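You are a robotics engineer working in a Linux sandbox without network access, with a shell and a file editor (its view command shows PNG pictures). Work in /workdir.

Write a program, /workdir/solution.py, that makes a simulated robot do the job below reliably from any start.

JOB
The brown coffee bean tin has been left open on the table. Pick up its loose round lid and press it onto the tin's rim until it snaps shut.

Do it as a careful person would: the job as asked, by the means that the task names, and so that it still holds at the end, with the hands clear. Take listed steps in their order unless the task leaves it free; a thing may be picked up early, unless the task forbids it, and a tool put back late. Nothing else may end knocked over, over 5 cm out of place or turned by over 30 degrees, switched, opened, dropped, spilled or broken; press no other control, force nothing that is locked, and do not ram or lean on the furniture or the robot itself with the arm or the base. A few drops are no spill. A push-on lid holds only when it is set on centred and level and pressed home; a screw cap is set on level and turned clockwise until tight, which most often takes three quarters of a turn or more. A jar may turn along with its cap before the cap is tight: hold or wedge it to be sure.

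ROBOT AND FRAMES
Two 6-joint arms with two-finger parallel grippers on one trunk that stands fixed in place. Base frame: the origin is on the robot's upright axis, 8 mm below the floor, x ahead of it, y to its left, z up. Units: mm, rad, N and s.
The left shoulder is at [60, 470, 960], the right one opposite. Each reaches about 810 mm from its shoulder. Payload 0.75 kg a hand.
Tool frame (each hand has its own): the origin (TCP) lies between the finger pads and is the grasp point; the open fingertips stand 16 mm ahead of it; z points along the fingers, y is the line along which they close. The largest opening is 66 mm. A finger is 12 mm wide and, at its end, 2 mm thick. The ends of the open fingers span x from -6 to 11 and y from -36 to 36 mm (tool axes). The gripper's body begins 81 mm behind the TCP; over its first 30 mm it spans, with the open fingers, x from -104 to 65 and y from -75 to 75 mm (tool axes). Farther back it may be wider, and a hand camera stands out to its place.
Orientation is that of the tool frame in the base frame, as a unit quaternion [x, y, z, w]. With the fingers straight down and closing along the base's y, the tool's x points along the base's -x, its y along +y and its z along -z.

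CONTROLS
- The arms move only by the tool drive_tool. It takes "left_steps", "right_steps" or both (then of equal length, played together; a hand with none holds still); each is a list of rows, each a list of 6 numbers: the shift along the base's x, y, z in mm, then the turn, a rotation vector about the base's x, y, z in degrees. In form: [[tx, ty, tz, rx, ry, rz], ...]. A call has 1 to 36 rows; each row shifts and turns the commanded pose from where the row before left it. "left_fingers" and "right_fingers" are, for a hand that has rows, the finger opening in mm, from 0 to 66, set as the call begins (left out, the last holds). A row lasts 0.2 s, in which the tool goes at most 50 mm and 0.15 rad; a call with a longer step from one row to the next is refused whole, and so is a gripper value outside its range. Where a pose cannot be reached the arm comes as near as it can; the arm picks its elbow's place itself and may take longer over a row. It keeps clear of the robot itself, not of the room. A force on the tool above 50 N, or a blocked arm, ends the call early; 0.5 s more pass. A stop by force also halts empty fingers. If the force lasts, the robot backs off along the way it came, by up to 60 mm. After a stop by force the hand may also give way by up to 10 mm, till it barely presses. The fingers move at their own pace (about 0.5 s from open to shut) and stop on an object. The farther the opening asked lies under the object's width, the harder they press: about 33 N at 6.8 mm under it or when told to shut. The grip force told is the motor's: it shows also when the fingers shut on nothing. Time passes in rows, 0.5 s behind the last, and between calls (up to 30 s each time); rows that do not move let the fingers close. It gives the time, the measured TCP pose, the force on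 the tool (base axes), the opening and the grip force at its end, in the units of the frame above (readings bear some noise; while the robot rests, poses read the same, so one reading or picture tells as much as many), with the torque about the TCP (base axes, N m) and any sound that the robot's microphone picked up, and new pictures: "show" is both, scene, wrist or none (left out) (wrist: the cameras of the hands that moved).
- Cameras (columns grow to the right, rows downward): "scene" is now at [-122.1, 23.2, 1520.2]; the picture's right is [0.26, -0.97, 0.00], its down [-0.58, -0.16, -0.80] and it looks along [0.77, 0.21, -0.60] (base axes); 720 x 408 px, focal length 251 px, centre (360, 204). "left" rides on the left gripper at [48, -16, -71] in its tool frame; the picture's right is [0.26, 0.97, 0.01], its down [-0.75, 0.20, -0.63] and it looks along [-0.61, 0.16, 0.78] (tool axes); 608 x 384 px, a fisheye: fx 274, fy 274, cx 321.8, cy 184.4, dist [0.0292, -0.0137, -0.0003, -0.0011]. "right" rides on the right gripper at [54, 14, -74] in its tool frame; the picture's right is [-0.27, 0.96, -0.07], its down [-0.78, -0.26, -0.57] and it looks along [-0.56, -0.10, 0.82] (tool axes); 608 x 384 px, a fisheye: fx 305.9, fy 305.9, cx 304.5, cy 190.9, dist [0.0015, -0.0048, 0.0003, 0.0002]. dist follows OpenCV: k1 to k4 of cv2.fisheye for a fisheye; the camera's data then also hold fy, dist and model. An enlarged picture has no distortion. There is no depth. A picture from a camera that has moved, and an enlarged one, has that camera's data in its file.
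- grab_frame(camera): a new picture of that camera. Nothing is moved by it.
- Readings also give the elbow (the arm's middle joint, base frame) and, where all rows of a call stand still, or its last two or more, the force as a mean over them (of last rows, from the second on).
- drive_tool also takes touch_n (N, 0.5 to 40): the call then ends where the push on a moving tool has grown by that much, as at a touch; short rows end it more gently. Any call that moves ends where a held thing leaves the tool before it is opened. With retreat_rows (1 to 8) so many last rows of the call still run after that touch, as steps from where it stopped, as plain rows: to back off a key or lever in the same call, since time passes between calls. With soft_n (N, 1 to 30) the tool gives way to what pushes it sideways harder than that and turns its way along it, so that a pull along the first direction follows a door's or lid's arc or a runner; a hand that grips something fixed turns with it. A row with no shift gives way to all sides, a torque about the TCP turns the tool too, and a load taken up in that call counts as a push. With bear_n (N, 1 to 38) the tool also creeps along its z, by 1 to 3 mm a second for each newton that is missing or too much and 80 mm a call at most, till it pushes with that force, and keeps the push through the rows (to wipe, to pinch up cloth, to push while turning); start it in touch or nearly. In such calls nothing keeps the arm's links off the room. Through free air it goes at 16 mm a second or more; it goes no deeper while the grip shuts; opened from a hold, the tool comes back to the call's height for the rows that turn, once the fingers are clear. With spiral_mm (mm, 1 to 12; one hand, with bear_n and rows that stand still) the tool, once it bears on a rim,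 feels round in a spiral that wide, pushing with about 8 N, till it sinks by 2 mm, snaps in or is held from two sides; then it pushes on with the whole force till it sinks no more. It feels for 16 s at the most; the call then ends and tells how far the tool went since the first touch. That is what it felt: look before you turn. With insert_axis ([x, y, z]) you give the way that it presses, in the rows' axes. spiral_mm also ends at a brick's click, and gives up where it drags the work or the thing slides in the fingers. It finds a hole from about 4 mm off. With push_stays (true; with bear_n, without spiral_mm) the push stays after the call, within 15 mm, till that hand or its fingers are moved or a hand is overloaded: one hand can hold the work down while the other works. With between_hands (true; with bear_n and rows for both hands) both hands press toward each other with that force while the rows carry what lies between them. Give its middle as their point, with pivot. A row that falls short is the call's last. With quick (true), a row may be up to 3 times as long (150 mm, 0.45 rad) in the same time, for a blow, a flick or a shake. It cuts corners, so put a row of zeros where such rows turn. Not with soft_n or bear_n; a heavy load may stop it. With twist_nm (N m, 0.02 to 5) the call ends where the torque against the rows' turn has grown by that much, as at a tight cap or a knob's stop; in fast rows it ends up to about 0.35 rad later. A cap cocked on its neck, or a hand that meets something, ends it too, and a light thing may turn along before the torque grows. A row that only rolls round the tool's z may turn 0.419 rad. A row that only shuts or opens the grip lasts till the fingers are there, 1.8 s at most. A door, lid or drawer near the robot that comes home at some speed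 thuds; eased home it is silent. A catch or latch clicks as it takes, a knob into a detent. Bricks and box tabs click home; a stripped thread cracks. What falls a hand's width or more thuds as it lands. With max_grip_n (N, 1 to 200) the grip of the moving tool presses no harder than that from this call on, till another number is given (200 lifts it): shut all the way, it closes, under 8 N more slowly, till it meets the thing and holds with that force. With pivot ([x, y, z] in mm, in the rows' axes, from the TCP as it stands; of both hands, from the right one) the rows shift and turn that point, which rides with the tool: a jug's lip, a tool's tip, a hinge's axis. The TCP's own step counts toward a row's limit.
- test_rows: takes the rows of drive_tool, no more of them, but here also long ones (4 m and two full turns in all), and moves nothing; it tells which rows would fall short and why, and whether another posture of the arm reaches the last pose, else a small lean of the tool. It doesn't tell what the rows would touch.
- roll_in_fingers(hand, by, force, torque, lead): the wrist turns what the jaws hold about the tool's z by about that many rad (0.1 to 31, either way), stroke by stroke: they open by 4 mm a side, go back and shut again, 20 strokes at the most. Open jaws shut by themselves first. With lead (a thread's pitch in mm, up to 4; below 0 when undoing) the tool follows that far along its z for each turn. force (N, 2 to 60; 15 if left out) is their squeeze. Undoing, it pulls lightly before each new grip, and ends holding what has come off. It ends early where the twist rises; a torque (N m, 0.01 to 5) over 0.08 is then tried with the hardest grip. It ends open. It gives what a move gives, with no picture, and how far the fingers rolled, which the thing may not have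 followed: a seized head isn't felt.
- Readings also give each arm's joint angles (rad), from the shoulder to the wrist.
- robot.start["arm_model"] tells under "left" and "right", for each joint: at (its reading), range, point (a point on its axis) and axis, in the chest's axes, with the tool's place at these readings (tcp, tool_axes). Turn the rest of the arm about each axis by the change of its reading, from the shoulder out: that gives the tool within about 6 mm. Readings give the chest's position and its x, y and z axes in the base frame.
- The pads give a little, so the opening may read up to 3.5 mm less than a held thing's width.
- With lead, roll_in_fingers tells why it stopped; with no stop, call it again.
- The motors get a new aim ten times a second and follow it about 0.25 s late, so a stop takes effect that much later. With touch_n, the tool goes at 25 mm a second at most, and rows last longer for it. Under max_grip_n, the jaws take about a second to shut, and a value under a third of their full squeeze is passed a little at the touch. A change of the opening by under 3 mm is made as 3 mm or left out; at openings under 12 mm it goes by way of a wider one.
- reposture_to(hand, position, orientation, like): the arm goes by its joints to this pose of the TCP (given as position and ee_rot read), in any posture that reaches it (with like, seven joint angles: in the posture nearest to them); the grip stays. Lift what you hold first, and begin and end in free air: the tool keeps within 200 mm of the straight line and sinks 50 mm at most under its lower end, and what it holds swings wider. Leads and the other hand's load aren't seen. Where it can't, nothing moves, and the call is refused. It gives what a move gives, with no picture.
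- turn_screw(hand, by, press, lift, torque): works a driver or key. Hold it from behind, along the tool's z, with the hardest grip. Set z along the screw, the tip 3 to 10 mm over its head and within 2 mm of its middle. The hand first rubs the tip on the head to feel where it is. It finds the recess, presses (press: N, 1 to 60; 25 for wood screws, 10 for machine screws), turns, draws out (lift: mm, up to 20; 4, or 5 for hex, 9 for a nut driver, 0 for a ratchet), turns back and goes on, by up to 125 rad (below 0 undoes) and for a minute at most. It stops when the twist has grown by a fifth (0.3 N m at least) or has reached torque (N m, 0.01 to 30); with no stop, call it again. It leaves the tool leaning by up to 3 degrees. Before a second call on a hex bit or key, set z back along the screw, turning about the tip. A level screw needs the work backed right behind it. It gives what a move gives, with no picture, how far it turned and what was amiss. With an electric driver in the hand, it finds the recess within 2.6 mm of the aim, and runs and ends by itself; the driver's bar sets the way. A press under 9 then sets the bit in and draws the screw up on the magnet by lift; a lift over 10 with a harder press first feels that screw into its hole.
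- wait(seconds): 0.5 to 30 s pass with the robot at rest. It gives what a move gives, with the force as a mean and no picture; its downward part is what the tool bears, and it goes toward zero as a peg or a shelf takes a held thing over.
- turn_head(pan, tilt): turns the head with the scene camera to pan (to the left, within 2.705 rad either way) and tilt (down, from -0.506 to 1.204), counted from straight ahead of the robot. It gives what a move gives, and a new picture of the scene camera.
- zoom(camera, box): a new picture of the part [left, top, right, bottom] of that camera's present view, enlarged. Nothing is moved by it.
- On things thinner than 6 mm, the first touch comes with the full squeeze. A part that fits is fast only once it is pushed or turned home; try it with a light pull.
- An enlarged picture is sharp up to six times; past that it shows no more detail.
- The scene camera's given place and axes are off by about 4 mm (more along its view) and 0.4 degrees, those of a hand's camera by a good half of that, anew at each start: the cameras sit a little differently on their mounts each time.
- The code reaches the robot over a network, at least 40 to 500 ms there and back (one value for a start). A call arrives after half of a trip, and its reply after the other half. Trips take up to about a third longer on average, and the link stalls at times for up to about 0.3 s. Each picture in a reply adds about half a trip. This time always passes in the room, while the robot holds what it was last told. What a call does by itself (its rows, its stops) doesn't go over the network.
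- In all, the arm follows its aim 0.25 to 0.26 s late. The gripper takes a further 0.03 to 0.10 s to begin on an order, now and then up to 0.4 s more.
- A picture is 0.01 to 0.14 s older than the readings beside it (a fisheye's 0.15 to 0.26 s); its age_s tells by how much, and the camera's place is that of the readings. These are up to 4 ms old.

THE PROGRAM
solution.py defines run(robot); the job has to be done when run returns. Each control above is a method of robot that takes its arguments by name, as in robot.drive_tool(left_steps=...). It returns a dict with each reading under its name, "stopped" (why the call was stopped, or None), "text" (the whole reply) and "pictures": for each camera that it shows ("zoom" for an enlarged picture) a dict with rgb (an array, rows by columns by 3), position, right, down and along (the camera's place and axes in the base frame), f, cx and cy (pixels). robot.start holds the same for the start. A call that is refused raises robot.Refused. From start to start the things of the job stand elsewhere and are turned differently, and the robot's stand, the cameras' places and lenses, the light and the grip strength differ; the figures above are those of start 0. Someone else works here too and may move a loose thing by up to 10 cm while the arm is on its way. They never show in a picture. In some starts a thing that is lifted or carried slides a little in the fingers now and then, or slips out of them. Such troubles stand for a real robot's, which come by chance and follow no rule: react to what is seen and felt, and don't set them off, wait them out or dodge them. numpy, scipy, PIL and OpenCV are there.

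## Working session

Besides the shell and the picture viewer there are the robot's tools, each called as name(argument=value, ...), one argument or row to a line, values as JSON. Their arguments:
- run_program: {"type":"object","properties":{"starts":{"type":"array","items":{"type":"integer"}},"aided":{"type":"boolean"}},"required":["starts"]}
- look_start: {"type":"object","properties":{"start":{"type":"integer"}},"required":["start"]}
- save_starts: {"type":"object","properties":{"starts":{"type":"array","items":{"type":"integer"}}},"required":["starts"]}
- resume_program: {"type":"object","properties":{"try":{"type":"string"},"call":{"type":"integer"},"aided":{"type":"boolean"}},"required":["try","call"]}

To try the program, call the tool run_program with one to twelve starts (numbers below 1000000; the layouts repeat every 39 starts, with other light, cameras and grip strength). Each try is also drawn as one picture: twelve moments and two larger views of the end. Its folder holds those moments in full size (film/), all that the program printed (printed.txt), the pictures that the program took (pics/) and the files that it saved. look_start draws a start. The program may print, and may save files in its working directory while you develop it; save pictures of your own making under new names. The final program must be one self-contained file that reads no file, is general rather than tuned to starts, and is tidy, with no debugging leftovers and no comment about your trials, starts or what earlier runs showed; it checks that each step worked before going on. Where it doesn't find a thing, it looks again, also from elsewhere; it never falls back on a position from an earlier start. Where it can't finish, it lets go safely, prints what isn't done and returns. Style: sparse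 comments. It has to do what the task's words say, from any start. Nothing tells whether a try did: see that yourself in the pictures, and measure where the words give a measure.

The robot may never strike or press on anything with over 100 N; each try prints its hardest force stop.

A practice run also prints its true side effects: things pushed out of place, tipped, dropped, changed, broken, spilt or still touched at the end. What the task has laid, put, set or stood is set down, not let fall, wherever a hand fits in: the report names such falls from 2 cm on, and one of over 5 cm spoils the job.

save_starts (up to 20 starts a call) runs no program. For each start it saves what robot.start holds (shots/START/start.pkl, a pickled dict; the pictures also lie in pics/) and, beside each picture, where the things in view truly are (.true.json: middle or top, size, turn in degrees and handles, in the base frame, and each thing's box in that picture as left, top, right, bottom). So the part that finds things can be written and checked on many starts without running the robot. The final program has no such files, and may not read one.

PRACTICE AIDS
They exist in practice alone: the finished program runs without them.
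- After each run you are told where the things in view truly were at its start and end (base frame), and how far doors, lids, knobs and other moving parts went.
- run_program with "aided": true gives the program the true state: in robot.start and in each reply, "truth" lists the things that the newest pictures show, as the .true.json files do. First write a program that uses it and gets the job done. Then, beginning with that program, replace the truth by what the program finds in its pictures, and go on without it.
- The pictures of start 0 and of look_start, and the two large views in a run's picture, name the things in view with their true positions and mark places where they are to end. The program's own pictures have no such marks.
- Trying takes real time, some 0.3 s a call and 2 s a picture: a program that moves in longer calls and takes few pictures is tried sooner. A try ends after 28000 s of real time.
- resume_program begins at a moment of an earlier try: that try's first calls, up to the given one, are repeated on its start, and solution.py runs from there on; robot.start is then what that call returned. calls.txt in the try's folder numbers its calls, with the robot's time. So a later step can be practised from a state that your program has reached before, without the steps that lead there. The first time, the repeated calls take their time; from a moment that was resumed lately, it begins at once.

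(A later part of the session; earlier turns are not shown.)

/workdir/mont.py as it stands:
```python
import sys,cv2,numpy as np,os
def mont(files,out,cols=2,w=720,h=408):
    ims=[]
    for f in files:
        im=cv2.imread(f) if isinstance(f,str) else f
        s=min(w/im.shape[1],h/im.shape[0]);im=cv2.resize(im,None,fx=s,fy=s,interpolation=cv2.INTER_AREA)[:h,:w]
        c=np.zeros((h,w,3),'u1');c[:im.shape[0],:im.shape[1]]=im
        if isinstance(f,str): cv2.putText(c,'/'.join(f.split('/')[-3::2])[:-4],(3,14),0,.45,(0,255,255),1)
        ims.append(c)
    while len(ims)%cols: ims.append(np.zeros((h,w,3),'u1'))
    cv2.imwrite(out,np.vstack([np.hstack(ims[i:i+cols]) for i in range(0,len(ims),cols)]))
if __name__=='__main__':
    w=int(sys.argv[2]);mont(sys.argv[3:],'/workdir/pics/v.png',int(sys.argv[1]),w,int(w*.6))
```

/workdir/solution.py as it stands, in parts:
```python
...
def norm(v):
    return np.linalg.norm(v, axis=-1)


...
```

run_program(
  starts=[81013,81014,81015,81016,81017,81018,81019,81020,81021,81022,81023,81024],
)

```text
start 81013: the program ran to its end; ended at 154 s after 83 calls; force stops 0; side effects: none; picture: runs/072_start81013/film.png
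truly, at the start (base frame, mm): kenya bean tin middle [556.0, -215.0, 776.0], turned -33.0 degrees; lid middle [517.0, 34.0, 724.0], turned -93.0 degrees; table wiping cloth middle [646.0, -451.0, 718.0], its own corners [[515.0, -362.0, 719.0], [554.0, -576.0, 719.0], [771.0, -538.0, 719.0], [731.0, -323.0, 719.0]], 100% lying open
truly, at the end (base frame, mm): kenya bean tin middle [628.0, -200.0, 776.0], turned -33.0 degrees
The lid has snapped shut on the tin.

start 81014: the program ran to its end; ended at 175 s after 80 calls; force stops 0; side effects: none; picture: runs/072_start81014/film.png
truly, at the start (base frame, mm): kenya bean tin middle [542.0, -214.0, 781.0], turned -99.0 degrees; lid middle [482.0, 98.0, 729.0], turned -141.0 degrees; table wiping cloth middle [586.0, -404.0, 724.0], its own corners [[458.0, -310.0, 724.0], [489.0, -526.0, 724.0], [707.0, -496.0, 724.0], [676.0, -280.0, 724.0]], 100% lying open; lid middle [632.0, 231.0, 836.0], turned -35.0 degrees; brazil bean tin middle [632.0, 231.0, 781.0], turned -35.0 degrees
truly, at the end (base frame, mm): kenya bean tin middle [551.0, -215.0, 781.0], turned -96.0 degrees; lid middle [551.0, -215.0, 836.0], turned 176.0 degrees
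The lid has snapped shut on the tin.

start 81015: the program ran to its end; ended at 417 s after 167 calls; force stops 0; side effects: none; picture: runs/072_start81015/film.png
truly, at the start (base frame, mm): kenya bean tin middle [474.0, 45.0, 770.0], turned -125.0 degrees; lid middle [596.0, 135.0, 718.0], turned -133.0 degrees; table wiping cloth middle [307.0, -272.0, 713.0], its own corners [[292.0, -114.0, 713.0], [152.0, -281.0, 713.0], [320.0, -423.0, 713.0], [460.0, -256.0, 713.0]], 100% lying open
truly, at the end (base frame, mm): kenya bean tin middle [476.0, 42.0, 770.0], turned -125.0 degrees; table wiping cloth middle [307.0, -272.0, 713.0], its own corners [[292.0, -114.0, 713.0], [152.0, -281.0, 713.0], [320.0, -423.0, 713.0], [460.0, -256.0, 713.0]], 100% lying open; lid middle [635.0, -464.0, 796.0], turned -121.0 degrees
The lid has snapped shut on the tin.

start 81016: the program ran to its end; ended at 273 s after 121 calls; force stops 0; side effects: none; picture: runs/072_start81016/film.png
truly, at the start (base frame, mm): kenya bean tin middle [594.0, -124.0, 778.0], turned -101.0 degrees; lid middle [419.0, 139.0, 833.0], turned -21.0 degrees; brazil bean tin middle [419.0, 139.0, 778.0], turned -21.0 degrees; lid middle [477.0, -61.0, 726.0], turned 9.0 degrees
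truly, at the end (base frame, mm): kenya bean tin middle [548.0, -137.0, 778.0], turned -99.0 degrees; lid middle [419.0, 139.0, 833.0], turned -21.0 degrees
The lid has snapped shut on the tin.

start 81017: the program ran to its end; ended at 188 s after 94 calls; force stops 0; side effects: none; picture: runs/072_start81017/film.png
truly, at the start (base frame, mm): kenya bean tin middle [606.0, -144.0, 774.0], turned 116.0 degrees; lid middle [536.0, 44.0, 722.0], turned -99.0 degrees; lid middle [616.0, 256.0, 830.0], turned -29.0 degrees; brazil bean tin middle [616.0, 256.0, 774.0], turned -29.0 degrees
truly, at the end (base frame, mm): kenya bean tin middle [615.0, -139.0, 774.0], turned 115.0 degrees; lid middle [616.0, 256.0, 830.0], turned -29.0 degrees
The lid has snapped shut on the tin.

start 81018: the program ran to its end; ended at 185 s after 85 calls; force stops 0; side effects: none; picture: runs/072_start81018/film.png
truly, at the start (base frame, mm): kenya bean tin middle [455.0, 48.0, 780.0], turned 138.0 degrees; table wiping cloth middle [252.0, -316.0, 722.0], its own corners [[239.0, -157.0, 723.0], [96.0, -322.0, 723.0], [262.0, -467.0, 723.0], [405.0, -302.0, 723.0]], 100% lying open; lid middle [557.0, 87.0, 728.0], turned -167.0 degrees; lid middle [760.0, 155.0, 835.0], turned -92.0 degrees
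truly, at the end (base frame, mm): kenya bean tin middle [461.0, 39.0, 780.0], turned 142.0 degrees; lid middle [557.0, -489.0, 806.0], turned -105.0 degrees; table wiping cloth middle [252.0, -316.0, 722.0], its own corners [[239.0, -157.0, 723.0], [96.0, -322.0, 723.0], [262.0, -467.0, 723.0], [405.0, -302.0, 723.0]], 100% lying open; onion jar middle [557.0, -489.0, 766.0], turned -105.0 degrees; spray bottle trigger middle [700.0, -593.0, 947.0], turned to -0.0 degrees (shut 0.0, open 20.0)
truly, parts that move: spray bottle trigger turns from 0 (shut) to 20 (open) degrees: -0 at the start, -0 to -0 on the way, -0 at the end
The lid has snapped shut on the tin.

start 81019: the program ran to its end; ended at 144 s after 76 calls; force stops 0; side effects: none; picture: runs/072_start81019/film.png
truly, at the start (base frame, mm): kenya bean tin middle [582.0, -97.0, 784.0], turned -89.0 degrees; lid middle [461.0, 213.0, 839.0], turned -81.0 degrees; lid middle [462.0, 16.0, 732.0], turned 3.0 degrees; brazil bean tin middle [461.0, 213.0, 784.0], turned -81.0 degrees
truly, at the end (base frame, mm): kenya bean tin middle [585.0, -89.0, 784.0], turned -91.0 degrees; lid middle [461.0, 213.0, 839.0], turned -81.0 degrees; brazil bean tin middle [461.0, 213.0, 784.0], turned -81.0 degrees
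The lid has snapped shut on the tin.

start 81020: the program ran to its end; ended at 171 s after 88 calls; force stops 0; side effects: none; picture: runs/072_start81020/film.png
truly, at the start (base frame, mm): kenya bean tin middle [573.0, -174.0, 788.0], turned -21.0 degrees; lid middle [529.0, 69.0, 736.0], turned -134.0 degrees; lid middle [670.0, 162.0, 843.0], turned -90.0 degrees; brazil bean tin middle [670.0, 162.0, 788.0], turned -90.0 degrees
truly, at the end (base frame, mm): kenya bean tin middle [609.0, -120.0, 788.0], turned -21.0 degrees
The lid has snapped shut on the tin.

start 81021: the program ran to its end; ended at 273 s after 131 calls; force stops 0; side effects: none; picture: runs/072_start81021/film.png
truly, at the start (base frame, mm): kenya bean tin middle [630.0, -111.0, 773.0], turned -37.0 degrees; lid middle [484.0, 75.0, 721.0], turned -39.0 degrees; lid middle [633.0, 218.0, 829.0], turned -119.0 degrees; brazil bean tin middle [633.0, 218.0, 773.0], turned -119.0 degrees; table wiping cloth middle [627.0, -410.0, 716.0], its own corners [[494.0, -322.0, 716.0], [536.0, -536.0, 716.0], [752.0, -495.0, 716.0], [710.0, -281.0, 716.0]], 100% lying open
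truly, at the end (base frame, mm): kenya bean tin middle [636.0, -113.0, 773.0], turned -37.0 degrees
The lid has snapped shut on the tin.

start 81022: the program ran to its end; ended at 155 s after 72 calls; force stops 0; side effects: none; picture: runs/072_start81022/film.png
truly, at the start (base frame, mm): kenya bean tin middle [599.0, -203.0, 769.0], turned 125.0 degrees; lid middle [497.0, 35.0, 717.0], turned -79.0 degrees; lid middle [684.0, 242.0, 825.0], turned -126.0 degrees; brazil bean tin middle [684.0, 242.0, 769.0], turned -126.0 degrees
truly, at the end (base frame, mm): kenya bean tin middle [610.0, -203.0, 769.0], turned 129.0 degrees
The lid has snapped shut on the tin.

start 81023: the program ran to its end; ended at 160 s after 84 calls; force stops 0; side effects: none; picture: runs/072_start81023/film.png
truly, at the start (base frame, mm): kenya bean tin middle [640.0, -204.0, 780.0], turned -175.0 degrees; lid middle [439.0, 152.0, 836.0], turned -71.0 degrees; brazil bean tin middle [439.0, 152.0, 780.0], turned -71.0 degrees; lid middle [533.0, -63.0, 728.0], turned 1.0 degrees
truly, at the end (base frame, mm): kenya bean tin middle [725.0, -241.0, 780.0], turned -176.0 degrees; lid middle [439.0, 152.0, 836.0], turned -71.0 degrees
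The lid has snapped shut on the tin.

start 81024: the program ran to its end; ended at 157 s after 78 calls; force stops 0; side effects: none; picture: runs/072_start81024/film.png
truly, at the start (base frame, mm): kenya bean tin middle [692.0, -197.0, 781.0], turned 113.0 degrees; lid middle [544.0, 40.0, 729.0], turned -50.0 degrees; lid middle [694.0, 145.0, 837.0], turned -93.0 degrees; brazil bean tin middle [694.0, 145.0, 781.0], turned -93.0 degrees
truly, at the end (base frame, mm): kenya bean tin middle [697.0, -195.0, 781.0], turned 113.0 degrees
The lid has snapped shut on the tin.
```

run_program(
  starts=[81025,81026,81027,81028,81029,81030,81031,81032,81033,81034,81035,81036],
)

```text
start 81025: the program ran to its end; ended at 161 s after 81 calls; force stops 0; side effects: none; picture: runs/073_start81025/film.png
truly, at the start (base frame, mm): kenya bean tin middle [554.0, -95.0, 781.0], turned -11.0 degrees; lid middle [467.0, 222.0, 837.0], turned -10.0 degrees; lid middle [420.0, 70.0, 729.0], turned -51.0 degrees; brazil bean tin middle [467.0, 222.0, 781.0], turned -10.0 degrees
truly, at the end (base frame, mm): kenya bean tin middle [559.0, -89.0, 781.0], turned -15.0 degrees; lid middle [467.0, 222.0, 837.0], turned -10.0 degrees; brazil bean tin middle [467.0, 222.0, 781.0], turned -10.0 degrees
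The lid has snapped shut on the tin.

start 81026: the program ran to its end; ended at 265 s after 112 calls; force stops 0; side effects: none; picture: runs/073_start81026/film.png
truly, at the start (base frame, mm): kenya bean tin middle [568.0, -130.0, 774.0], turned 9.0 degrees; table wiping cloth middle [579.0, -517.0, 717.0], its own corners [[453.0, -420.0, 717.0], [479.0, -636.0, 717.0], [697.0, -612.0, 717.0], [672.0, -395.0, 717.0]], 100% lying open; lid middle [485.0, -25.0, 722.0], turned -102.0 degrees; lid middle [821.0, -412.0, 800.0], turned -65.0 degrees
truly, at the end (base frame, mm): kenya bean tin middle [575.0, -130.0, 774.0], turned 13.0 degrees
The lid has snapped shut on the tin.

start 81027: the program ran to its end; ended at 148 s after 77 calls; force stops 0; side effects: none; picture: runs/073_start81027/film.png
truly, at the start (base frame, mm): kenya bean tin middle [591.0, -144.0, 774.0], turned -89.0 degrees; lid middle [535.0, 47.0, 722.0], turned -63.0 degrees; lid middle [682.0, 172.0, 829.0], turned -79.0 degrees; brazil bean tin middle [682.0, 172.0, 774.0], turned -79.0 degrees
truly, at the end (base frame, mm): kenya bean tin middle [597.0, -142.0, 774.0], turned -90.0 degrees
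The lid has snapped shut on the tin.

start 81028: the program ran to its end; ended at 143 s after 75 calls; force stops 0; side effects: none; picture: runs/073_start81028/film.png
truly, at the start (base frame, mm): kenya bean tin middle [544.0, -80.0, 777.0], turned 143.0 degrees; lid middle [619.0, 270.0, 832.0], turned -32.0 degrees; lid middle [539.0, 49.0, 725.0], turned -59.0 degrees; brazil bean tin middle [619.0, 270.0, 777.0], turned -32.0 degrees
truly, at the end (base frame, mm): kenya bean tin middle [549.0, -81.0, 777.0], turned 143.0 degrees; lid middle [619.0, 270.0, 832.0], turned -32.0 degrees
The lid has snapped shut on the tin.

start 81029: the program ran to its end; ended at 217 s after 110 calls; force stops 0; side effects: none; picture: runs/073_start81029/film.png
truly, at the start (base frame, mm): kenya bean tin middle [606.0, -142.0, 777.0], turned -158.0 degrees; lid middle [545.0, 31.0, 725.0], turned -121.0 degrees; lid middle [665.0, 149.0, 832.0], turned -40.0 degrees; table wiping cloth middle [692.0, -463.0, 720.0], its own corners [[556.0, -380.0, 720.0], [606.0, -592.0, 720.0], [820.0, -543.0, 720.0], [771.0, -331.0, 720.0]], 100% lying open; brazil bean tin middle [665.0, 149.0, 777.0], turned -40.0 degrees
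truly, at the end (base frame, mm): kenya bean tin middle [619.0, -140.0, 777.0], turned -158.0 degrees
The lid has snapped shut on the tin.

start 81030: the program ran to its end; ended at 157 s after 78 calls; force stops 0; side effects: none; picture: runs/073_start81030/film.png
truly, at the start (base frame, mm): kenya bean tin middle [589.0, -182.0, 787.0], turned -79.0 degrees; lid middle [499.0, 144.0, 735.0], turned -98.0 degrees; table wiping cloth middle [651.0, -351.0, 730.0], its own corners [[515.0, -269.0, 730.0], [566.0, -481.0, 730.0], [780.0, -431.0, 730.0], [729.0, -219.0, 730.0]], 100% lying open
truly, at the end (base frame, mm): kenya bean tin middle [597.0, -182.0, 787.0], turned -79.0 degrees
The lid has snapped shut on the tin.

start 81031: the program ran to its end; ended at 148 s after 77 calls; force stops 0; side effects: none; picture: runs/073_start81031/film.png
truly, at the start (base frame, mm): kenya bean tin middle [556.0, -102.0, 771.0], turned -138.0 degrees; lid middle [479.0, 134.0, 719.0], turned -82.0 degrees; table wiping cloth middle [609.0, -347.0, 713.0], its own corners [[477.0, -258.0, 714.0], [517.0, -473.0, 714.0], [734.0, -433.0, 714.0], [694.0, -219.0, 714.0]], 100% lying open; lid middle [606.0, 318.0, 826.0], turned -86.0 degrees; brazil bean tin middle [606.0, 318.0, 771.0], turned -86.0 degrees
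truly, at the end (base frame, mm): kenya bean tin middle [563.0, -98.0, 771.0], turned -138.0 degrees; lid middle [606.0, 318.0, 826.0], turned -86.0 degrees
The lid has snapped shut on the tin.

start 81032: the program ran to its end; ended at 158 s after 82 calls; force stops 0; side effects: none; picture: runs/073_start81032/film.png
truly, at the start (base frame, mm): kenya bean tin middle [455.0, 7.0, 774.0], turned -166.0 degrees; lid middle [515.0, 115.0, 722.0], turned -104.0 degrees; table wiping cloth middle [198.0, -280.0, 717.0], its own corners [[192.0, -121.0, 717.0], [42.0, -279.0, 717.0], [201.0, -432.0, 717.0], [351.0, -274.0, 717.0]], 100% lying open; lid middle [724.0, 166.0, 830.0], turned -160.0 degrees; lid middle [495.0, -452.0, 800.0], turned -128.0 degrees; brazil bean tin middle [724.0, 166.0, 774.0], turned -160.0 degrees; onion jar middle [495.0, -452.0, 760.0], turned -128.0 degrees
truly, at the end (base frame, mm): kenya bean tin middle [460.0, -1.0, 774.0], turned -162.0 degrees; lid middle [495.0, -452.0, 800.0], turned -128.0 degrees; spray bottle trigger middle [631.0, -580.0, 942.0], turned to -0.0 degrees (shut 0.0, open 20.0); onion jar middle [495.0, -452.0, 760.0], turned -128.0 degrees; spray bottle middle [603.0, -604.0, 851.0], turned -140.0 degrees; table wiping cloth middle [198.0, -280.0, 717.0], its own corners [[192.0, -121.0, 717.0], [42.0, -279.0, 717.0], [201.0, -432.0, 717.0], [351.0, -274.0, 717.0]], 100% lying open; linen napkin middle [411.0, -661.0, 717.0], its own corners [[416.0, -470.0, 717.0], [227.0, -648.0, 717.0], [404.0, -842.0, 717.0], [594.0, -664.0, 717.0]], 100% lying open
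truly, parts that move: spray bottle trigger turns from 0 (shut) to 20 (open) degrees: -0 at the start, -0 to -0 on the way, -0 at the end
The lid has snapped shut on the tin.

start 81033: the program ran to its end; ended at 158 s after 82 calls; force stops 0; side effects: none; picture: runs/073_start81033/film.png
truly, at the start (base frame, mm): kenya bean tin middle [570.0, -160.0, 783.0], turned 7.0 degrees; lid middle [516.0, 40.0, 731.0], turned -61.0 degrees; lid middle [678.0, 136.0, 838.0], turned -69.0 degrees; table wiping cloth middle [608.0, -468.0, 725.0], its own corners [[484.0, -369.0, 725.0], [506.0, -586.0, 725.0], [725.0, -564.0, 725.0], [703.0, -347.0, 725.0]], 100% lying open; brazil bean tin middle [678.0, 136.0, 783.0], turned -69.0 degrees
truly, at the end (base frame, mm): kenya bean tin middle [582.0, -161.0, 783.0], turned 11.0 degrees
The lid has snapped shut on the tin.

start 81034: the program ran to its end; ended at 138 s after 75 calls; force stops 0; side effects: none; picture: runs/073_start81034/film.png
truly, at the start (base frame, mm): kenya bean tin middle [662.0, -254.0, 771.0], turned 151.0 degrees; lid middle [526.0, -5.0, 719.0], turned -111.0 degrees; lid middle [668.0, 139.0, 826.0], turned -133.0 degrees; table wiping cloth middle [658.0, -486.0, 714.0], its own corners [[526.0, -398.0, 714.0], [567.0, -612.0, 714.0], [783.0, -571.0, 714.0], [742.0, -357.0, 714.0]], 100% lying open; brazil bean tin middle [668.0, 139.0, 771.0], turned -133.0 degrees
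truly, at the end (base frame, mm): kenya bean tin middle [667.0, -252.0, 771.0], turned 151.0 degrees
The lid has snapped shut on the tin.

start 81035: the program ran to its end; ended at 143 s after 77 calls; force stops 0; side effects: none; picture: runs/073_start81035/film.png
truly, at the start (base frame, mm): kenya bean tin middle [585.0, -226.0, 776.0], turned 154.0 degrees; lid middle [486.0, 48.0, 724.0], turned -115.0 degrees; table wiping cloth middle [604.0, -444.0, 719.0], its own corners [[476.0, -349.0, 719.0], [507.0, -565.0, 719.0], [724.0, -535.0, 719.0], [694.0, -319.0, 719.0]], 100% lying open
truly, at the end (base frame, mm): kenya bean tin middle [594.0, -227.0, 776.0], turned 158.0 degrees
The lid has snapped shut on the tin.

start 81036: the program ran to its end; ended at 205 s after 90 calls; force stops 0; side effects: none; picture: runs/073_start81036/film.png
truly, at the start (base frame, mm): kenya bean tin middle [561.0, -96.0, 780.0], turned -121.0 degrees; lid middle [494.0, 18.0, 728.0], turned -66.0 degrees
truly, at the end (base frame, mm): kenya bean tin middle [651.0, -73.0, 780.0], turned -123.0 degrees
The lid has snapped shut on the tin.
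```

run_program(
  starts=[81037,81038,81039],
)

```text
start 81037: the program ran to its end; ended at 171 s after 79 calls; force stops 0; side effects: none; picture: runs/074_start81037/film.png
truly, at the start (base frame, mm): kenya bean tin middle [565.0, -109.0, 770.0], turned -59.0 degrees; lid middle [633.0, 263.0, 825.0], turned -126.0 degrees; lid middle [567.0, 39.0, 718.0], turned -75.0 degrees; brazil bean tin middle [633.0, 263.0, 770.0], turned -126.0 degrees
truly, at the end (base frame, mm): kenya bean tin middle [575.0, -103.0, 770.0], turned -59.0 degrees
The lid has snapped shut on the tin.

start 81038: the program ran to its end; ended at 164 s after 86 calls; force stops 0; side effects: none; picture: runs/074_start81038/film.png
truly, at the start (base frame, mm): kenya bean tin middle [508.0, -103.0, 785.0], turned -178.0 degrees; lid middle [410.0, 216.0, 840.0], turned -88.0 degrees; brazil bean tin middle [410.0, 216.0, 785.0], turned -88.0 degrees; lid middle [385.0, 27.0, 733.0], turned -78.0 degrees
truly, at the end (base frame, mm): kenya bean tin middle [570.0, -121.0, 785.0], turned 180.0 degrees; lid middle [410.0, 216.0, 840.0], turned -88.0 degrees; brazil bean tin middle [410.0, 216.0, 785.0], turned -88.0 degrees; menu sheet middle [520.0, 551.0, 728.0], its own corners [[353.0, 479.0, 727.0], [532.0, 369.0, 727.0], [687.0, 623.0, 727.0], [508.0, 732.0, 727.0]], 100% lying open
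The lid has snapped shut on the tin.

start 81039: the program ran to its end; ended at 178 s after 85 calls; force stops 0; side effects: none; picture: runs/074_start81039/film.png
truly, at the start (base frame, mm): kenya bean tin middle [426.0, 38.0, 786.0], turned -154.0 degrees; table wiping cloth middle [312.0, -197.0, 728.0], its own corners [[304.0, -39.0, 728.0], [156.0, -199.0, 728.0], [317.0, -349.0, 728.0], [465.0, -188.0, 728.0]], 100% lying open; lid middle [631.0, 214.0, 734.0], turned -137.0 degrees; lid middle [822.0, 279.0, 841.0], turned -128.0 degrees; lid middle [620.0, -371.0, 812.0], turned -98.0 degrees
truly, at the end (base frame, mm): kenya bean tin middle [428.0, 36.0, 786.0], turned -154.0 degrees; lid middle [620.0, -371.0, 812.0], turned -98.0 degrees; linen napkin middle [532.0, -574.0, 728.0], its own corners [[534.0, -383.0, 728.0], [347.0, -565.0, 728.0], [528.0, -756.0, 728.0], [715.0, -574.0, 728.0]], 100% lying open
The lid has snapped shut on the tin.
```

```bash
cd /workdir; python3 mont.py 7 270 $(for d in runs/07[1-4]_*; do ls $d/pics/*zoom*.png | tail -1; done) && cp pics/v.png pics/v1.png; python3 mont.py 9 215 $(for s in 81015 81016 81021; do ls runs/072_start$s/pics/*_{left,right}.png | sort | tail -n +3; done)
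```

```text
(no output)
```

View /workdir/pics/v1.png

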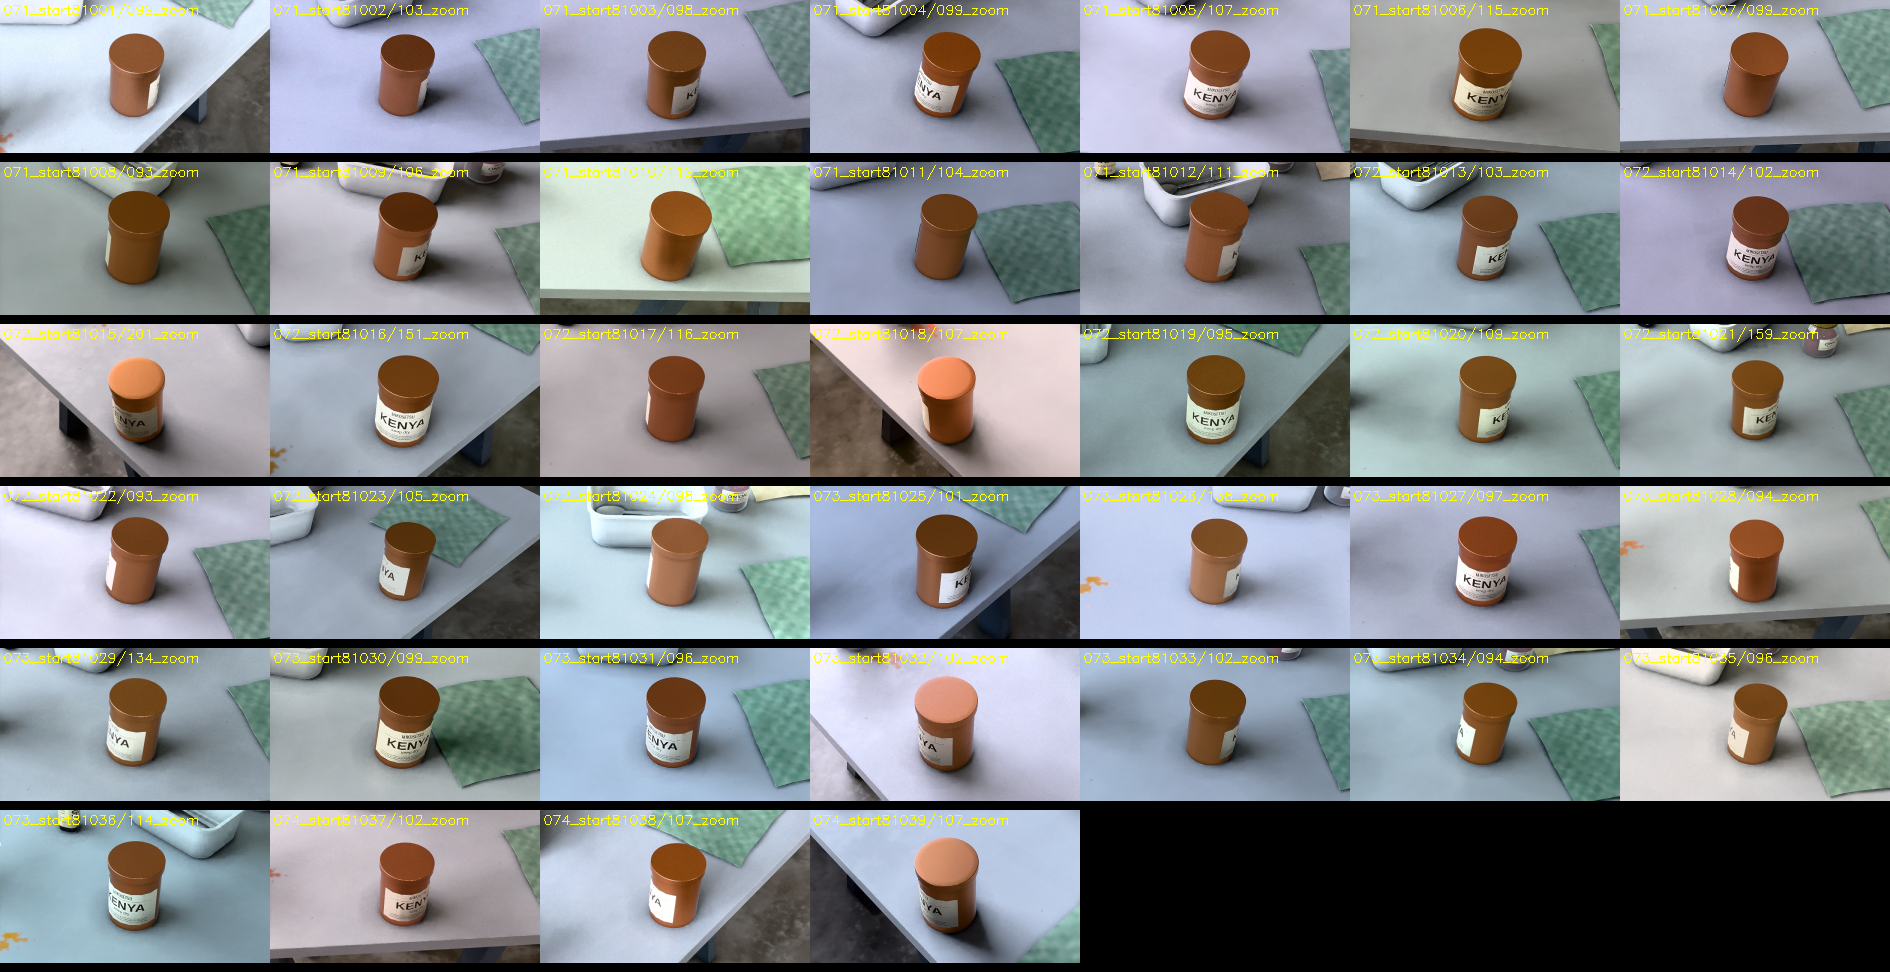

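View /workdir/pics/v.png

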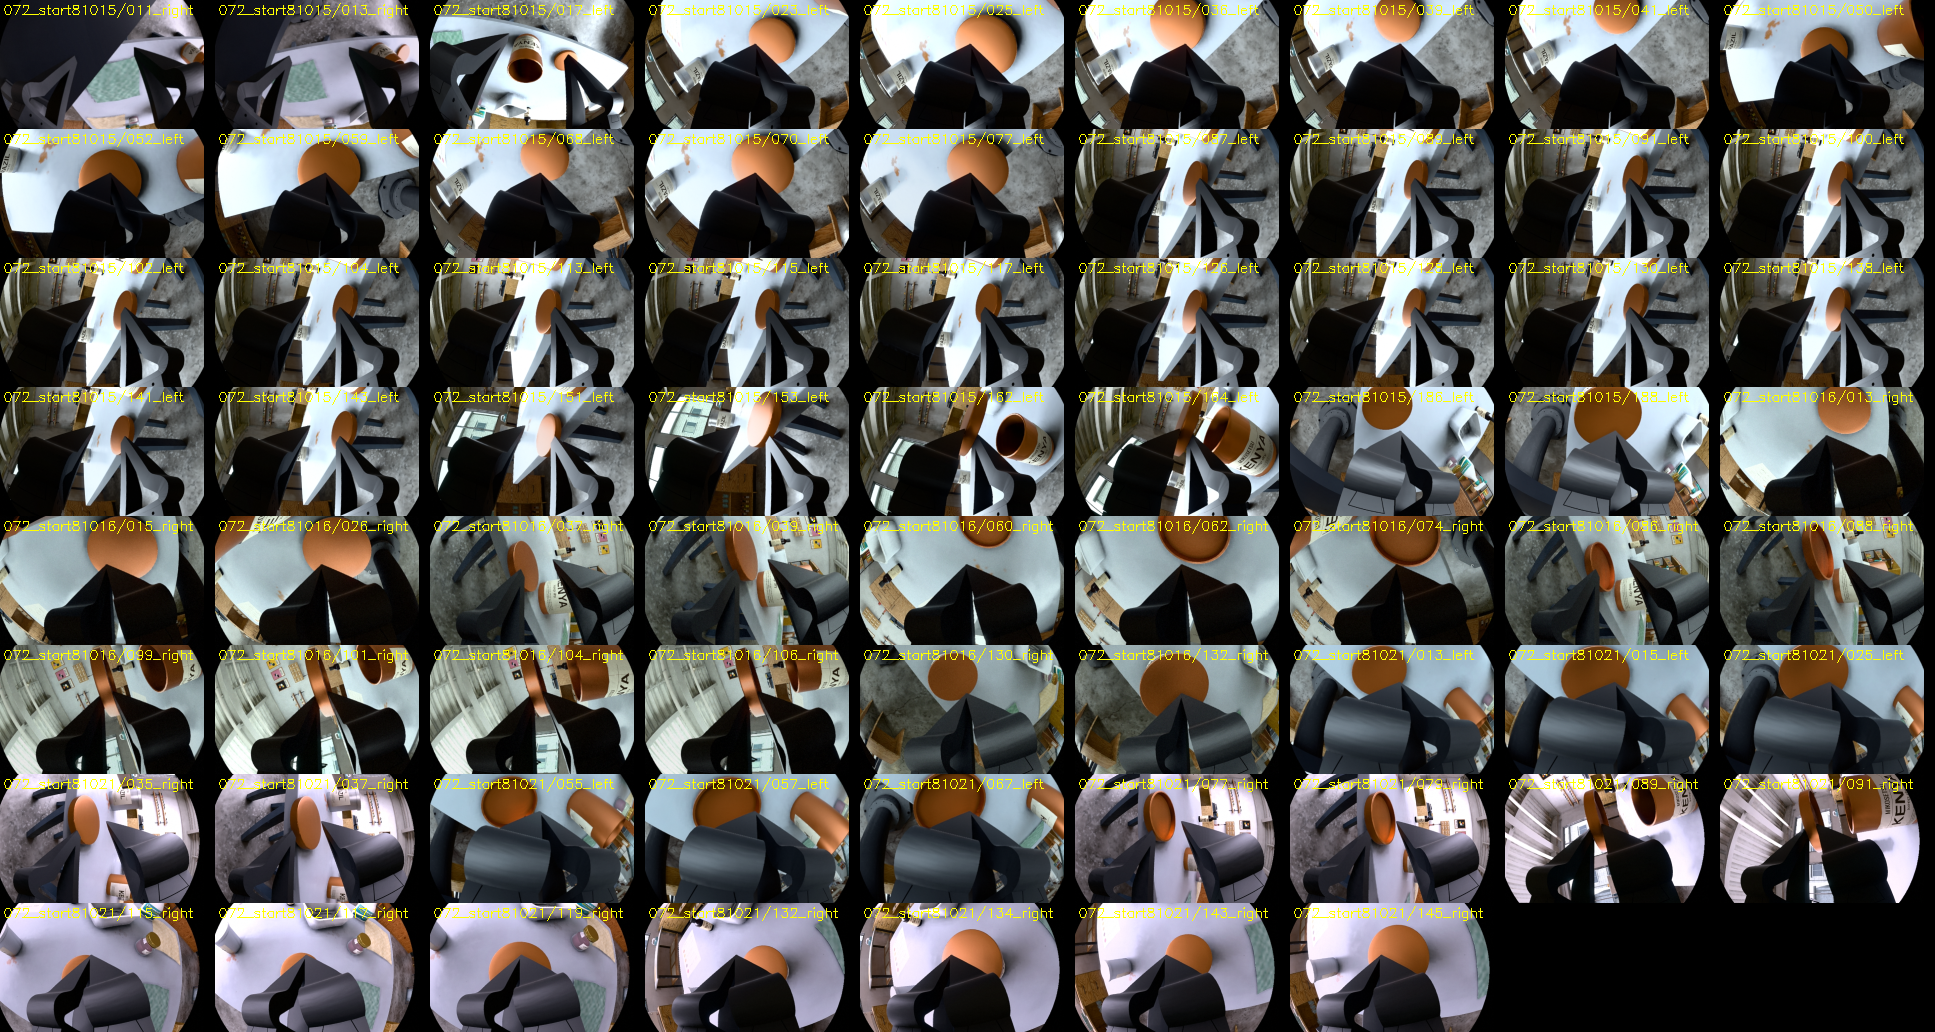

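```bash
cd /workdir && for s in 81016 81021; do sed -n 28,46p runs/072_start$s/calls.txt | tr '\n' ';'; echo; ls runs/072_start$s/film | tr '\n' ' '; ls runs/072_start$s/pics | grep png | tr '\n' ' ' | cut -c1-700; echo; done; python3 mont.py 9 215 $(for s in runs/073_start81026 runs/073_start81029 runs/067_start7010; do ls $s/pics/*_{left,right}.png | sort | tail -n +3; done)
```

```text
28 63.1 s grab_frame;29 65.3 s drive_tool;30 65.6 s grab_frame;31 67.8 s drive_tool;32 70.0 s drive_tool;33 71.9 s drive_tool;34 73.4 s drive_tool;35 76.2 s drive_tool;36 78.9 s drive_tool;37 80.2 s drive_tool;38 86.8 s drive_tool;39 87.8 s reposture_to;40 88.0 s zoom;41 88.5 s zoom;42 92.5 s zoom;43 96.5 s zoom;44 103.5 s drive_tool;45 104.0 s grab_frame;46 106.6 s drive_tool;
00_0s.png 01_18s.png 02_34s.png 03_54s.png 04_73s.png 05_93s.png 06_116s.png 07_140s.png 08_171s.png 09_205s.png 10_245s.png 11_273s.png 000_left.png 000_right.png 000_scene.png 006_scene.png 007_zoom.png 008_zoom.png 009_zoom.png 013_right.png 015_right.png 026_right.png 029_zoom.png 030_zoom.png 031_zoom.png 032_zoom.png 036_zoom.png 037_right.png 039_right.png 053_zoom.png 054_zoom.png 055_zoom.png 057_zoom.png 060_right.png 062_right.png 074_right.png 077_zoom.png 078_zoom.png 079_zoom.png 080_zoom.png 081_zoom.png 085_zoom.png 086_right.png 088_right.png 098_zoom.png 099_right.png 101_right.png 104_right.png 106_right.png 108_zoom.png 118_zoom.png 123_zoom.png 125_zoom.png 126_zoom.png 127_zoom.png 130_right.png 132_right.png 149_zoom.png 150_zoom.png 151_zoom.png 

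28 53.0 s grab_frame;29 54.6 s drive_tool;30 54.6 s grab_frame;31 56.6 s drive_tool;32 58.4 s drive_tool;33 60.4 s drive_tool;34 61.8 s drive_tool;35 64.2 s drive_tool;36 66.7 s drive_tool;37 67.9 s drive_tool;38 73.7 s drive_tool;39 74.5 s reposture_to;40 74.7 s zoom;41 74.8 s zoom;42 78.0 s zoom;43 83.6 s drive_tool;44 83.7 s grab_frame;45 86.0 s drive_tool;46 86.0 s grab_frame;
00_0s.png 01_16s.png 02_28s.png 03_53s.png 04_74s.png 05_98s.png 06_117s.png 07_144s.png 08_177s.png 09_210s.png 10_241s.png 11_273s.png 000_left.png 000_right.png 000_scene.png 006_scene.png 007_zoom.png 008_zoom.png 009_zoom.png 013_left.png 015_left.png 025_left.png 028_zoom.png 029_zoom.png 030_zoom.png 031_zoom.png 034_zoom.png 035_right.png 037_right.png 050_zoom.png 051_zoom.png 052_zoom.png 055_left.png 057_left.png 067_left.png 070_zoom.png 071_zoom.png 072_zoom.png 073_zoom.png 076_zoom.png 077_right.png 079_right.png 088_zoom.png 089_right.png 091_right.png 094_zoom.png 103_zoom.png 108_zoom.png 111_zoom.png 112_zoom.png 115_right.png 117_right.png 119_right.png 127_zoom.png 128_zoom.png 132_right.png 134_right.png 140_zoom.png 141_zoom.png 143_right.png 145_right.png 158_zoom.png 159_zoom.png 
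```

View /workdir/pics/v.png

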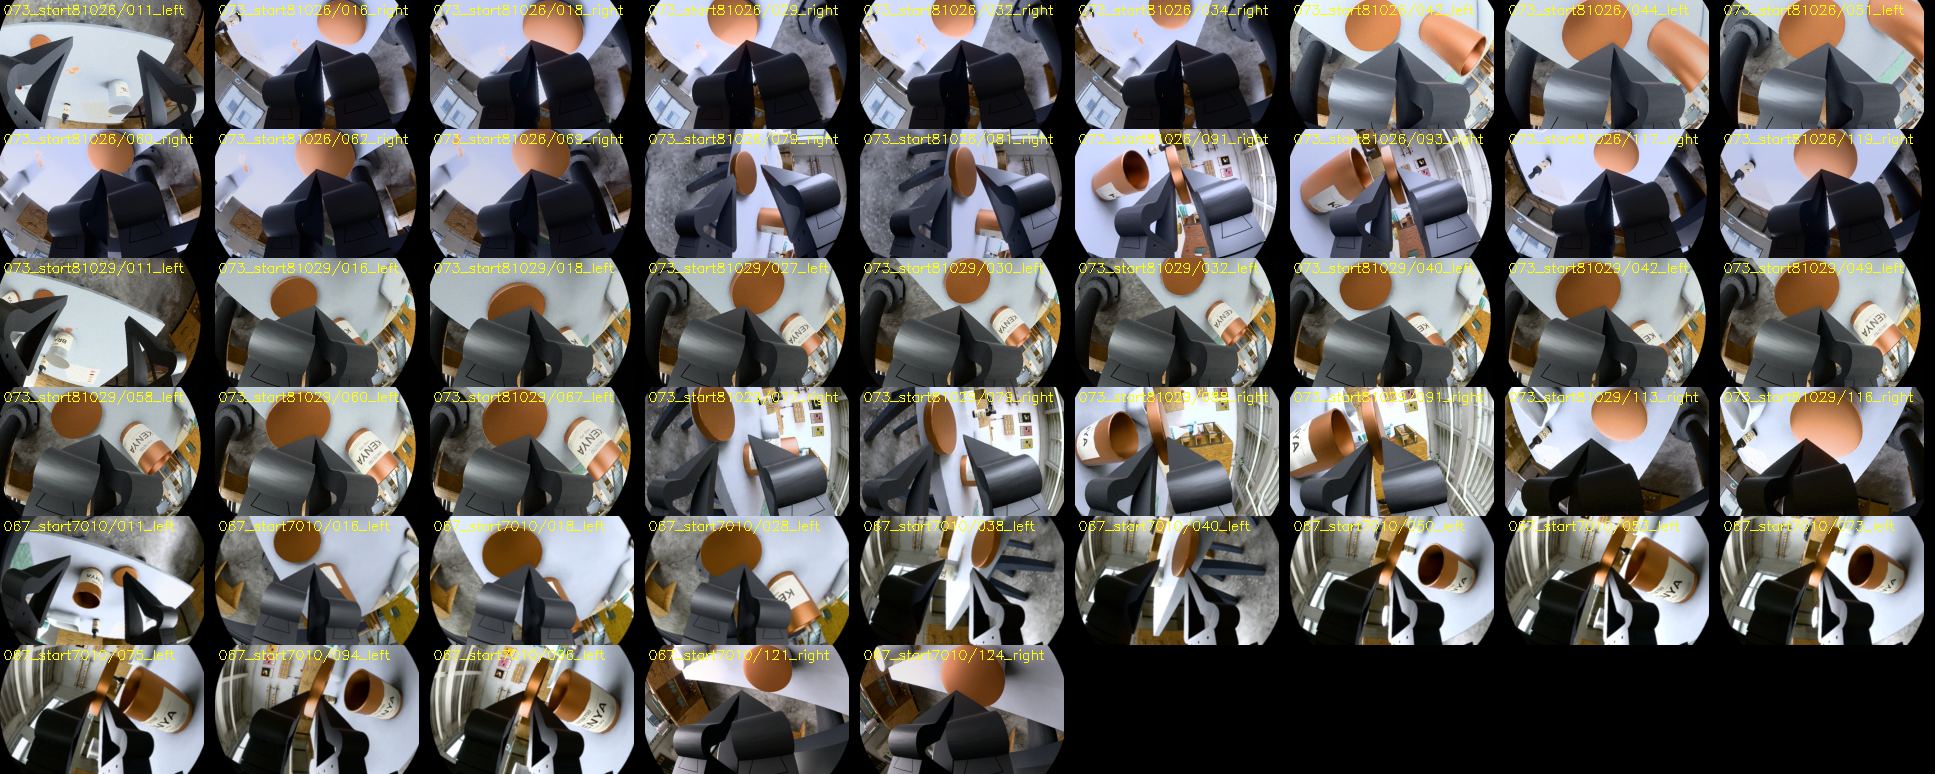

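```bash
cd /workdir; md5sum solution.py sol_run070.py; diff <(sed -n '/def grasp_places/,/return/p' src_v5/d_plan.py) <(sed -n '/def grasp_places/,/return/p' src/d_plan.py); diff <(sed -n '/def pick/,/def put_back/p' src_v5/e_task.py) <(sed -n '/def pick/,/def put_back/p' src/e_task.py); cat > peek.py <<'E'
import numpy as np
def run(robot):
    def show(r,tag):
        print(tag,r['time_s'],r['right_position'],r['right_ee_rot'],r['right_grip_width'],r['right_grip_force'],[(t['centre'],t['tilt']) for t in r.get('truth',[]) if t['name']=='lid' and max(t['size'])>80])
    show(robot.start,'start')
    show(robot.grab_frame(camera='right'),'pic')
    for i in range(3):
        robot.wait(seconds=1.5)
        show(robot.grab_frame(camera='right'),'wait')
E
cp peek.py solution.py
```

```text
41f155f4b264915e00c9dff4c15bd64a  solution.py
41f155f4b264915e00c9dff4c15bd64a  sol_run070.py
5,6c5
<         around = lid.p - lid.radius * inward - lid.height / 2 * UP + (BITE - TIP - 8 * R[2, 2]) * R[:, 2] - 2 * R[:, 0]
<         ready = around - 10 * unit(flat(R[:, 2])) - 10 * inward
---
>         rim = lid.p - lid.radius * inward - lid.height / 2 * UP + (BITE - TIP - 8 * R[2, 2]) * R[:, 2] - 2 * R[:, 0]
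9c8,10
<         grip = around + 2 * lid.radius * (np.sin(slant) * UP + (1 - np.cos(slant)) * inward) + 6 * slant * inward
---
>         rise = 2 * lid.radius * (np.sin(slant) * UP + (1 - np.cos(slant)) * inward) + 6 * slant * inward
>         around, grip = rim + 0.15 * rise, rim + rise
>         ready = around - 10 * unit(flat(R[:, 2])) - 10 * inward
14a15,19
>         self.note("raised", arm)
>         if norm(arm.p - grip) > 7:
>             self.deeper = max(self.deeper - 4, -8)
>             arm.go(arm.p + ready - around, step=5, free=False)
>             raise Setback("the fingers caught on the table")
16,19c21,23
<         arm.go(lifted, step=6)
<         self.note("lifted", arm)
<         if arm.opening < 3:
<             self.deeper = min(self.deeper + 2.5, 5)
---
>         if arm.opening < JAWS_EMPTY:
>             self.deeper = min(self.deeper + 1.5, 4.5)
>             arm.go(lifted, step=6)
25,26c29,32
<         arm.level_zero, self.lays = arm.zero, 0
<         self.way_back = arm.goal, grip + inward, around + inward, ready
---
>         arm.level_zero, self.setbacks = arm.zero, 0
>         self.way_back = arm.line(arm.q, lifted, R, 6)[-1], grip + inward, around + inward, ready
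>         arm.go(lifted, step=6)
>         self.note("lifted", arm)
```

resume_program(
  try="072_start81016",
  call=35,
  aided=true,
)

```text
start 81016: the program crashed; ended at 77 s after 1 calls; force stops 0; side effects: kenya tin/cap is still touched; picture: runs/075_start81016/film.png
truly, at the start (base frame, mm): kenya bean tin middle [594.0, -124.0, 778.0], turned -101.0 degrees; lid middle [419.0, 139.0, 833.0], turned -21.0 degrees; brazil bean tin middle [419.0, 139.0, 778.0], turned -21.0 degrees; lid middle [477.0, -61.0, 726.0], turned 9.0 degrees
truly, at the end (base frame, mm): kenya bean tin middle [540.0, -146.0, 778.0], turned -100.0 degrees; lid middle [454.0, -78.0, 767.0], turned 8.0 degrees; brazil bean tin middle [419.0, 139.0, 778.0], turned -21.0 degrees; lid middle [419.0, 139.0, 833.0], turned -21.0 degrees; curry spoon middle [857.0, 9.0, 728.0], turned -172.0 degrees; curry spoon middle [850.0, 58.0, 728.0], turned -172.0 degrees
start 76.2 [431.8, -138.8, 780.6] [0.256, 0.726, 0.594, 0.234] 11.4 20.9 [([454.0, -78.0, 767.0], 7), ([419.0, 139.0, 833.0], 0)]
Traceback (most recent call last):
  File "solution.py", line 6, in run
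    show(robot.grab_frame(camera='right'),'pic')
    ~~~~^^^^^^^^^^^^^^^^^^^^^^^^^^^^^^^^^^^^^^^^
  File "solution.py", line 4, in show
    print(tag,r['time_s'],r['right_position'],r['right_ee_rot'],r['right_grip_width'],r['right_grip_force'],[(t['centre'],t['tilt']) for t in r.get('truth',[]) if t['name']=='lid' and max(t['size'])>80])
              ~^^^^^^^^^^
KeyError: 'time_s'
```

resume_program(
  try="072_start81021",
  call=35,
  aided=true,
)

```text
start 81021: the program crashed; ended at 64 s after 1 calls; force stops 0; side effects: kenya tin/cap is still touched; picture: runs/076_start81021/film.png
truly, at the start (base frame, mm): kenya bean tin middle [630.0, -111.0, 773.0], turned -37.0 degrees; lid middle [484.0, 75.0, 721.0], turned -39.0 degrees; lid middle [633.0, 218.0, 829.0], turned -119.0 degrees; brazil bean tin middle [633.0, 218.0, 773.0], turned -119.0 degrees; table wiping cloth middle [627.0, -410.0, 716.0], its own corners [[494.0, -322.0, 716.0], [536.0, -536.0, 716.0], [752.0, -495.0, 716.0], [710.0, -281.0, 716.0]], 100% lying open
truly, at the end (base frame, mm): kenya bean tin middle [630.0, -111.0, 773.0], turned -37.0 degrees; lid middle [470.0, 89.0, 764.0], turned -38.0 degrees; brazil bean tin middle [633.0, 218.0, 773.0], turned -119.0 degrees; lid middle [633.0, 218.0, 829.0], turned -119.0 degrees
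start 64.2 [424.9, 63.1, 780.6] [0.315, 0.753, 0.54, 0.204] 11.2 20.4 [([470.0, 89.0, 764.0], 17), ([633.0, 218.0, 829.0], 0)]
Traceback (most recent call last):
  File "solution.py", line 6, in run
    show(robot.grab_frame(camera='right'),'pic')
    ~~~~^^^^^^^^^^^^^^^^^^^^^^^^^^^^^^^^^^^^^^^^
  File "solution.py", line 4, in show
    print(tag,r['time_s'],r['right_position'],r['right_ee_rot'],r['right_grip_width'],r['right_grip_force'],[(t['centre'],t['tilt']) for t in r.get('truth',[]) if t['name']=='lid' and max(t['size'])>80])
              ~^^^^^^^^^^
KeyError: 'time_s'
```

```bash
cd /workdir && cp sol_run070.py solution.py; python3 mont.py 3 600 $(for d in runs/075_* runs/076_*; do ls $d/pics/*right.png | tail -4 | sed -n '1p;4p'; done) $(ls runs/073_start81027/pics/*right.png | sed -n 7p) $(ls runs/073_start81028/pics/*right.png | sed -n 7p)
```

```text
(no output)
```

View /workdir/pics/v.png

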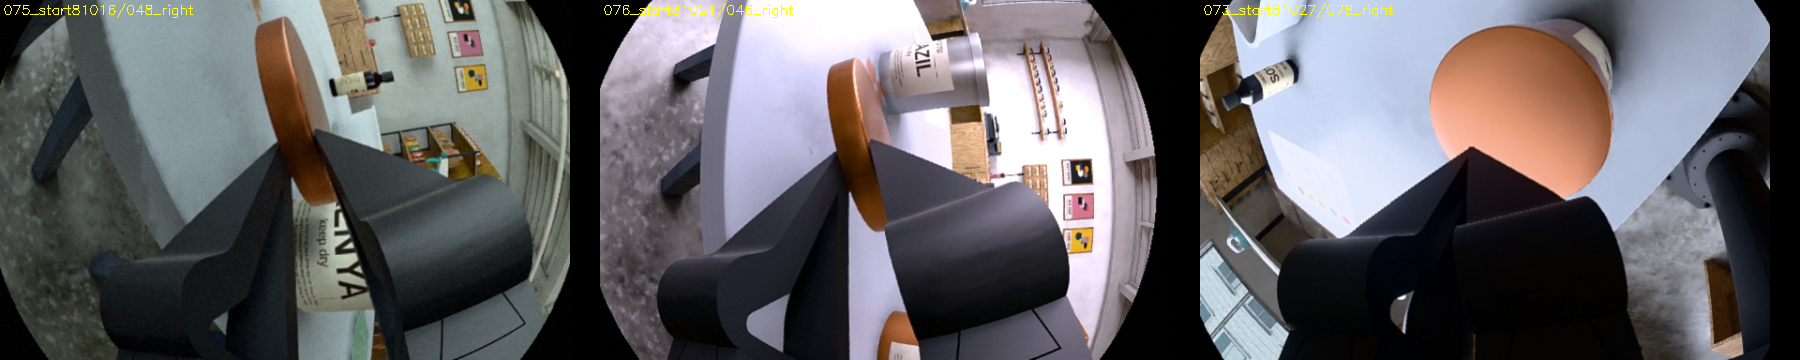

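```bash
cd /workdir && cat > peek.py <<'E'
import numpy as np
from scipy.spatial.transform import Rotation
def run(robot):
    def show(r):
        g=robot.grab_frame(camera='right')
        L=[t for t in g.get('truth',[]) if t['name']=='lid' and max(t['size'])>80]
        L=min(L,key=lambda t:np.linalg.norm(np.subtract(t['centre'],r['right_position'])),default=None)
        R=Rotation.from_quat(r['right_ee_rot']).as_matrix()
        print(r['time_s'],r['right_position'],r['right_grip_width'],r['right_grip_force'],L and ((np.subtract(L['centre'],r['right_position'])@R).round(1),L['tilt']),r['stopped'])
    show(robot.start)
    for i in range(7):
        r=robot.drive_tool(right_steps=[[0,0,20,0,0,0],[0]*6]);show(r)
        if r['stopped']: break
E
cp peek.py solution.py
```

```text
(no output)
```

resume_program(
  try="072_start81016",
  call=35,
  aided=true,
)

```text
start 81016: the program ran to its end; ended at 79 s after 3 calls; force stops 0; side effects: none; picture: runs/077_start81016/film.png
truly, at the start (base frame, mm): kenya bean tin middle [594.0, -124.0, 778.0], turned -101.0 degrees; lid middle [419.0, 139.0, 833.0], turned -21.0 degrees; brazil bean tin middle [419.0, 139.0, 778.0], turned -21.0 degrees; lid middle [477.0, -61.0, 726.0], turned 9.0 degrees
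truly, at the end (base frame, mm): kenya bean tin middle [540.0, -146.0, 778.0], turned -100.0 degrees; lid middle [506.0, -27.0, 726.0], turned -95.0 degrees; brazil bean tin middle [419.0, 139.0, 778.0], turned -21.0 degrees; lid middle [419.0, 139.0, 833.0], turned -21.0 degrees; curry spoon middle [857.0, 9.0, 728.0], turned -172.0 degrees; curry spoon middle [850.0, 58.0, 728.0], turned -172.0 degrees
76.2 [431.8, -138.8, 780.6] 11.4 20.9 (array([23.1, -1.3, 62. ]), 7) None
78.5 [436.2, -135.8, 803.5] 0.0 16.2 (array([ 21.3, -53. , 139.5]), 180) stopped in row 2 (right hand): the held thing left the tool; the commanded pose is now the measured one
```

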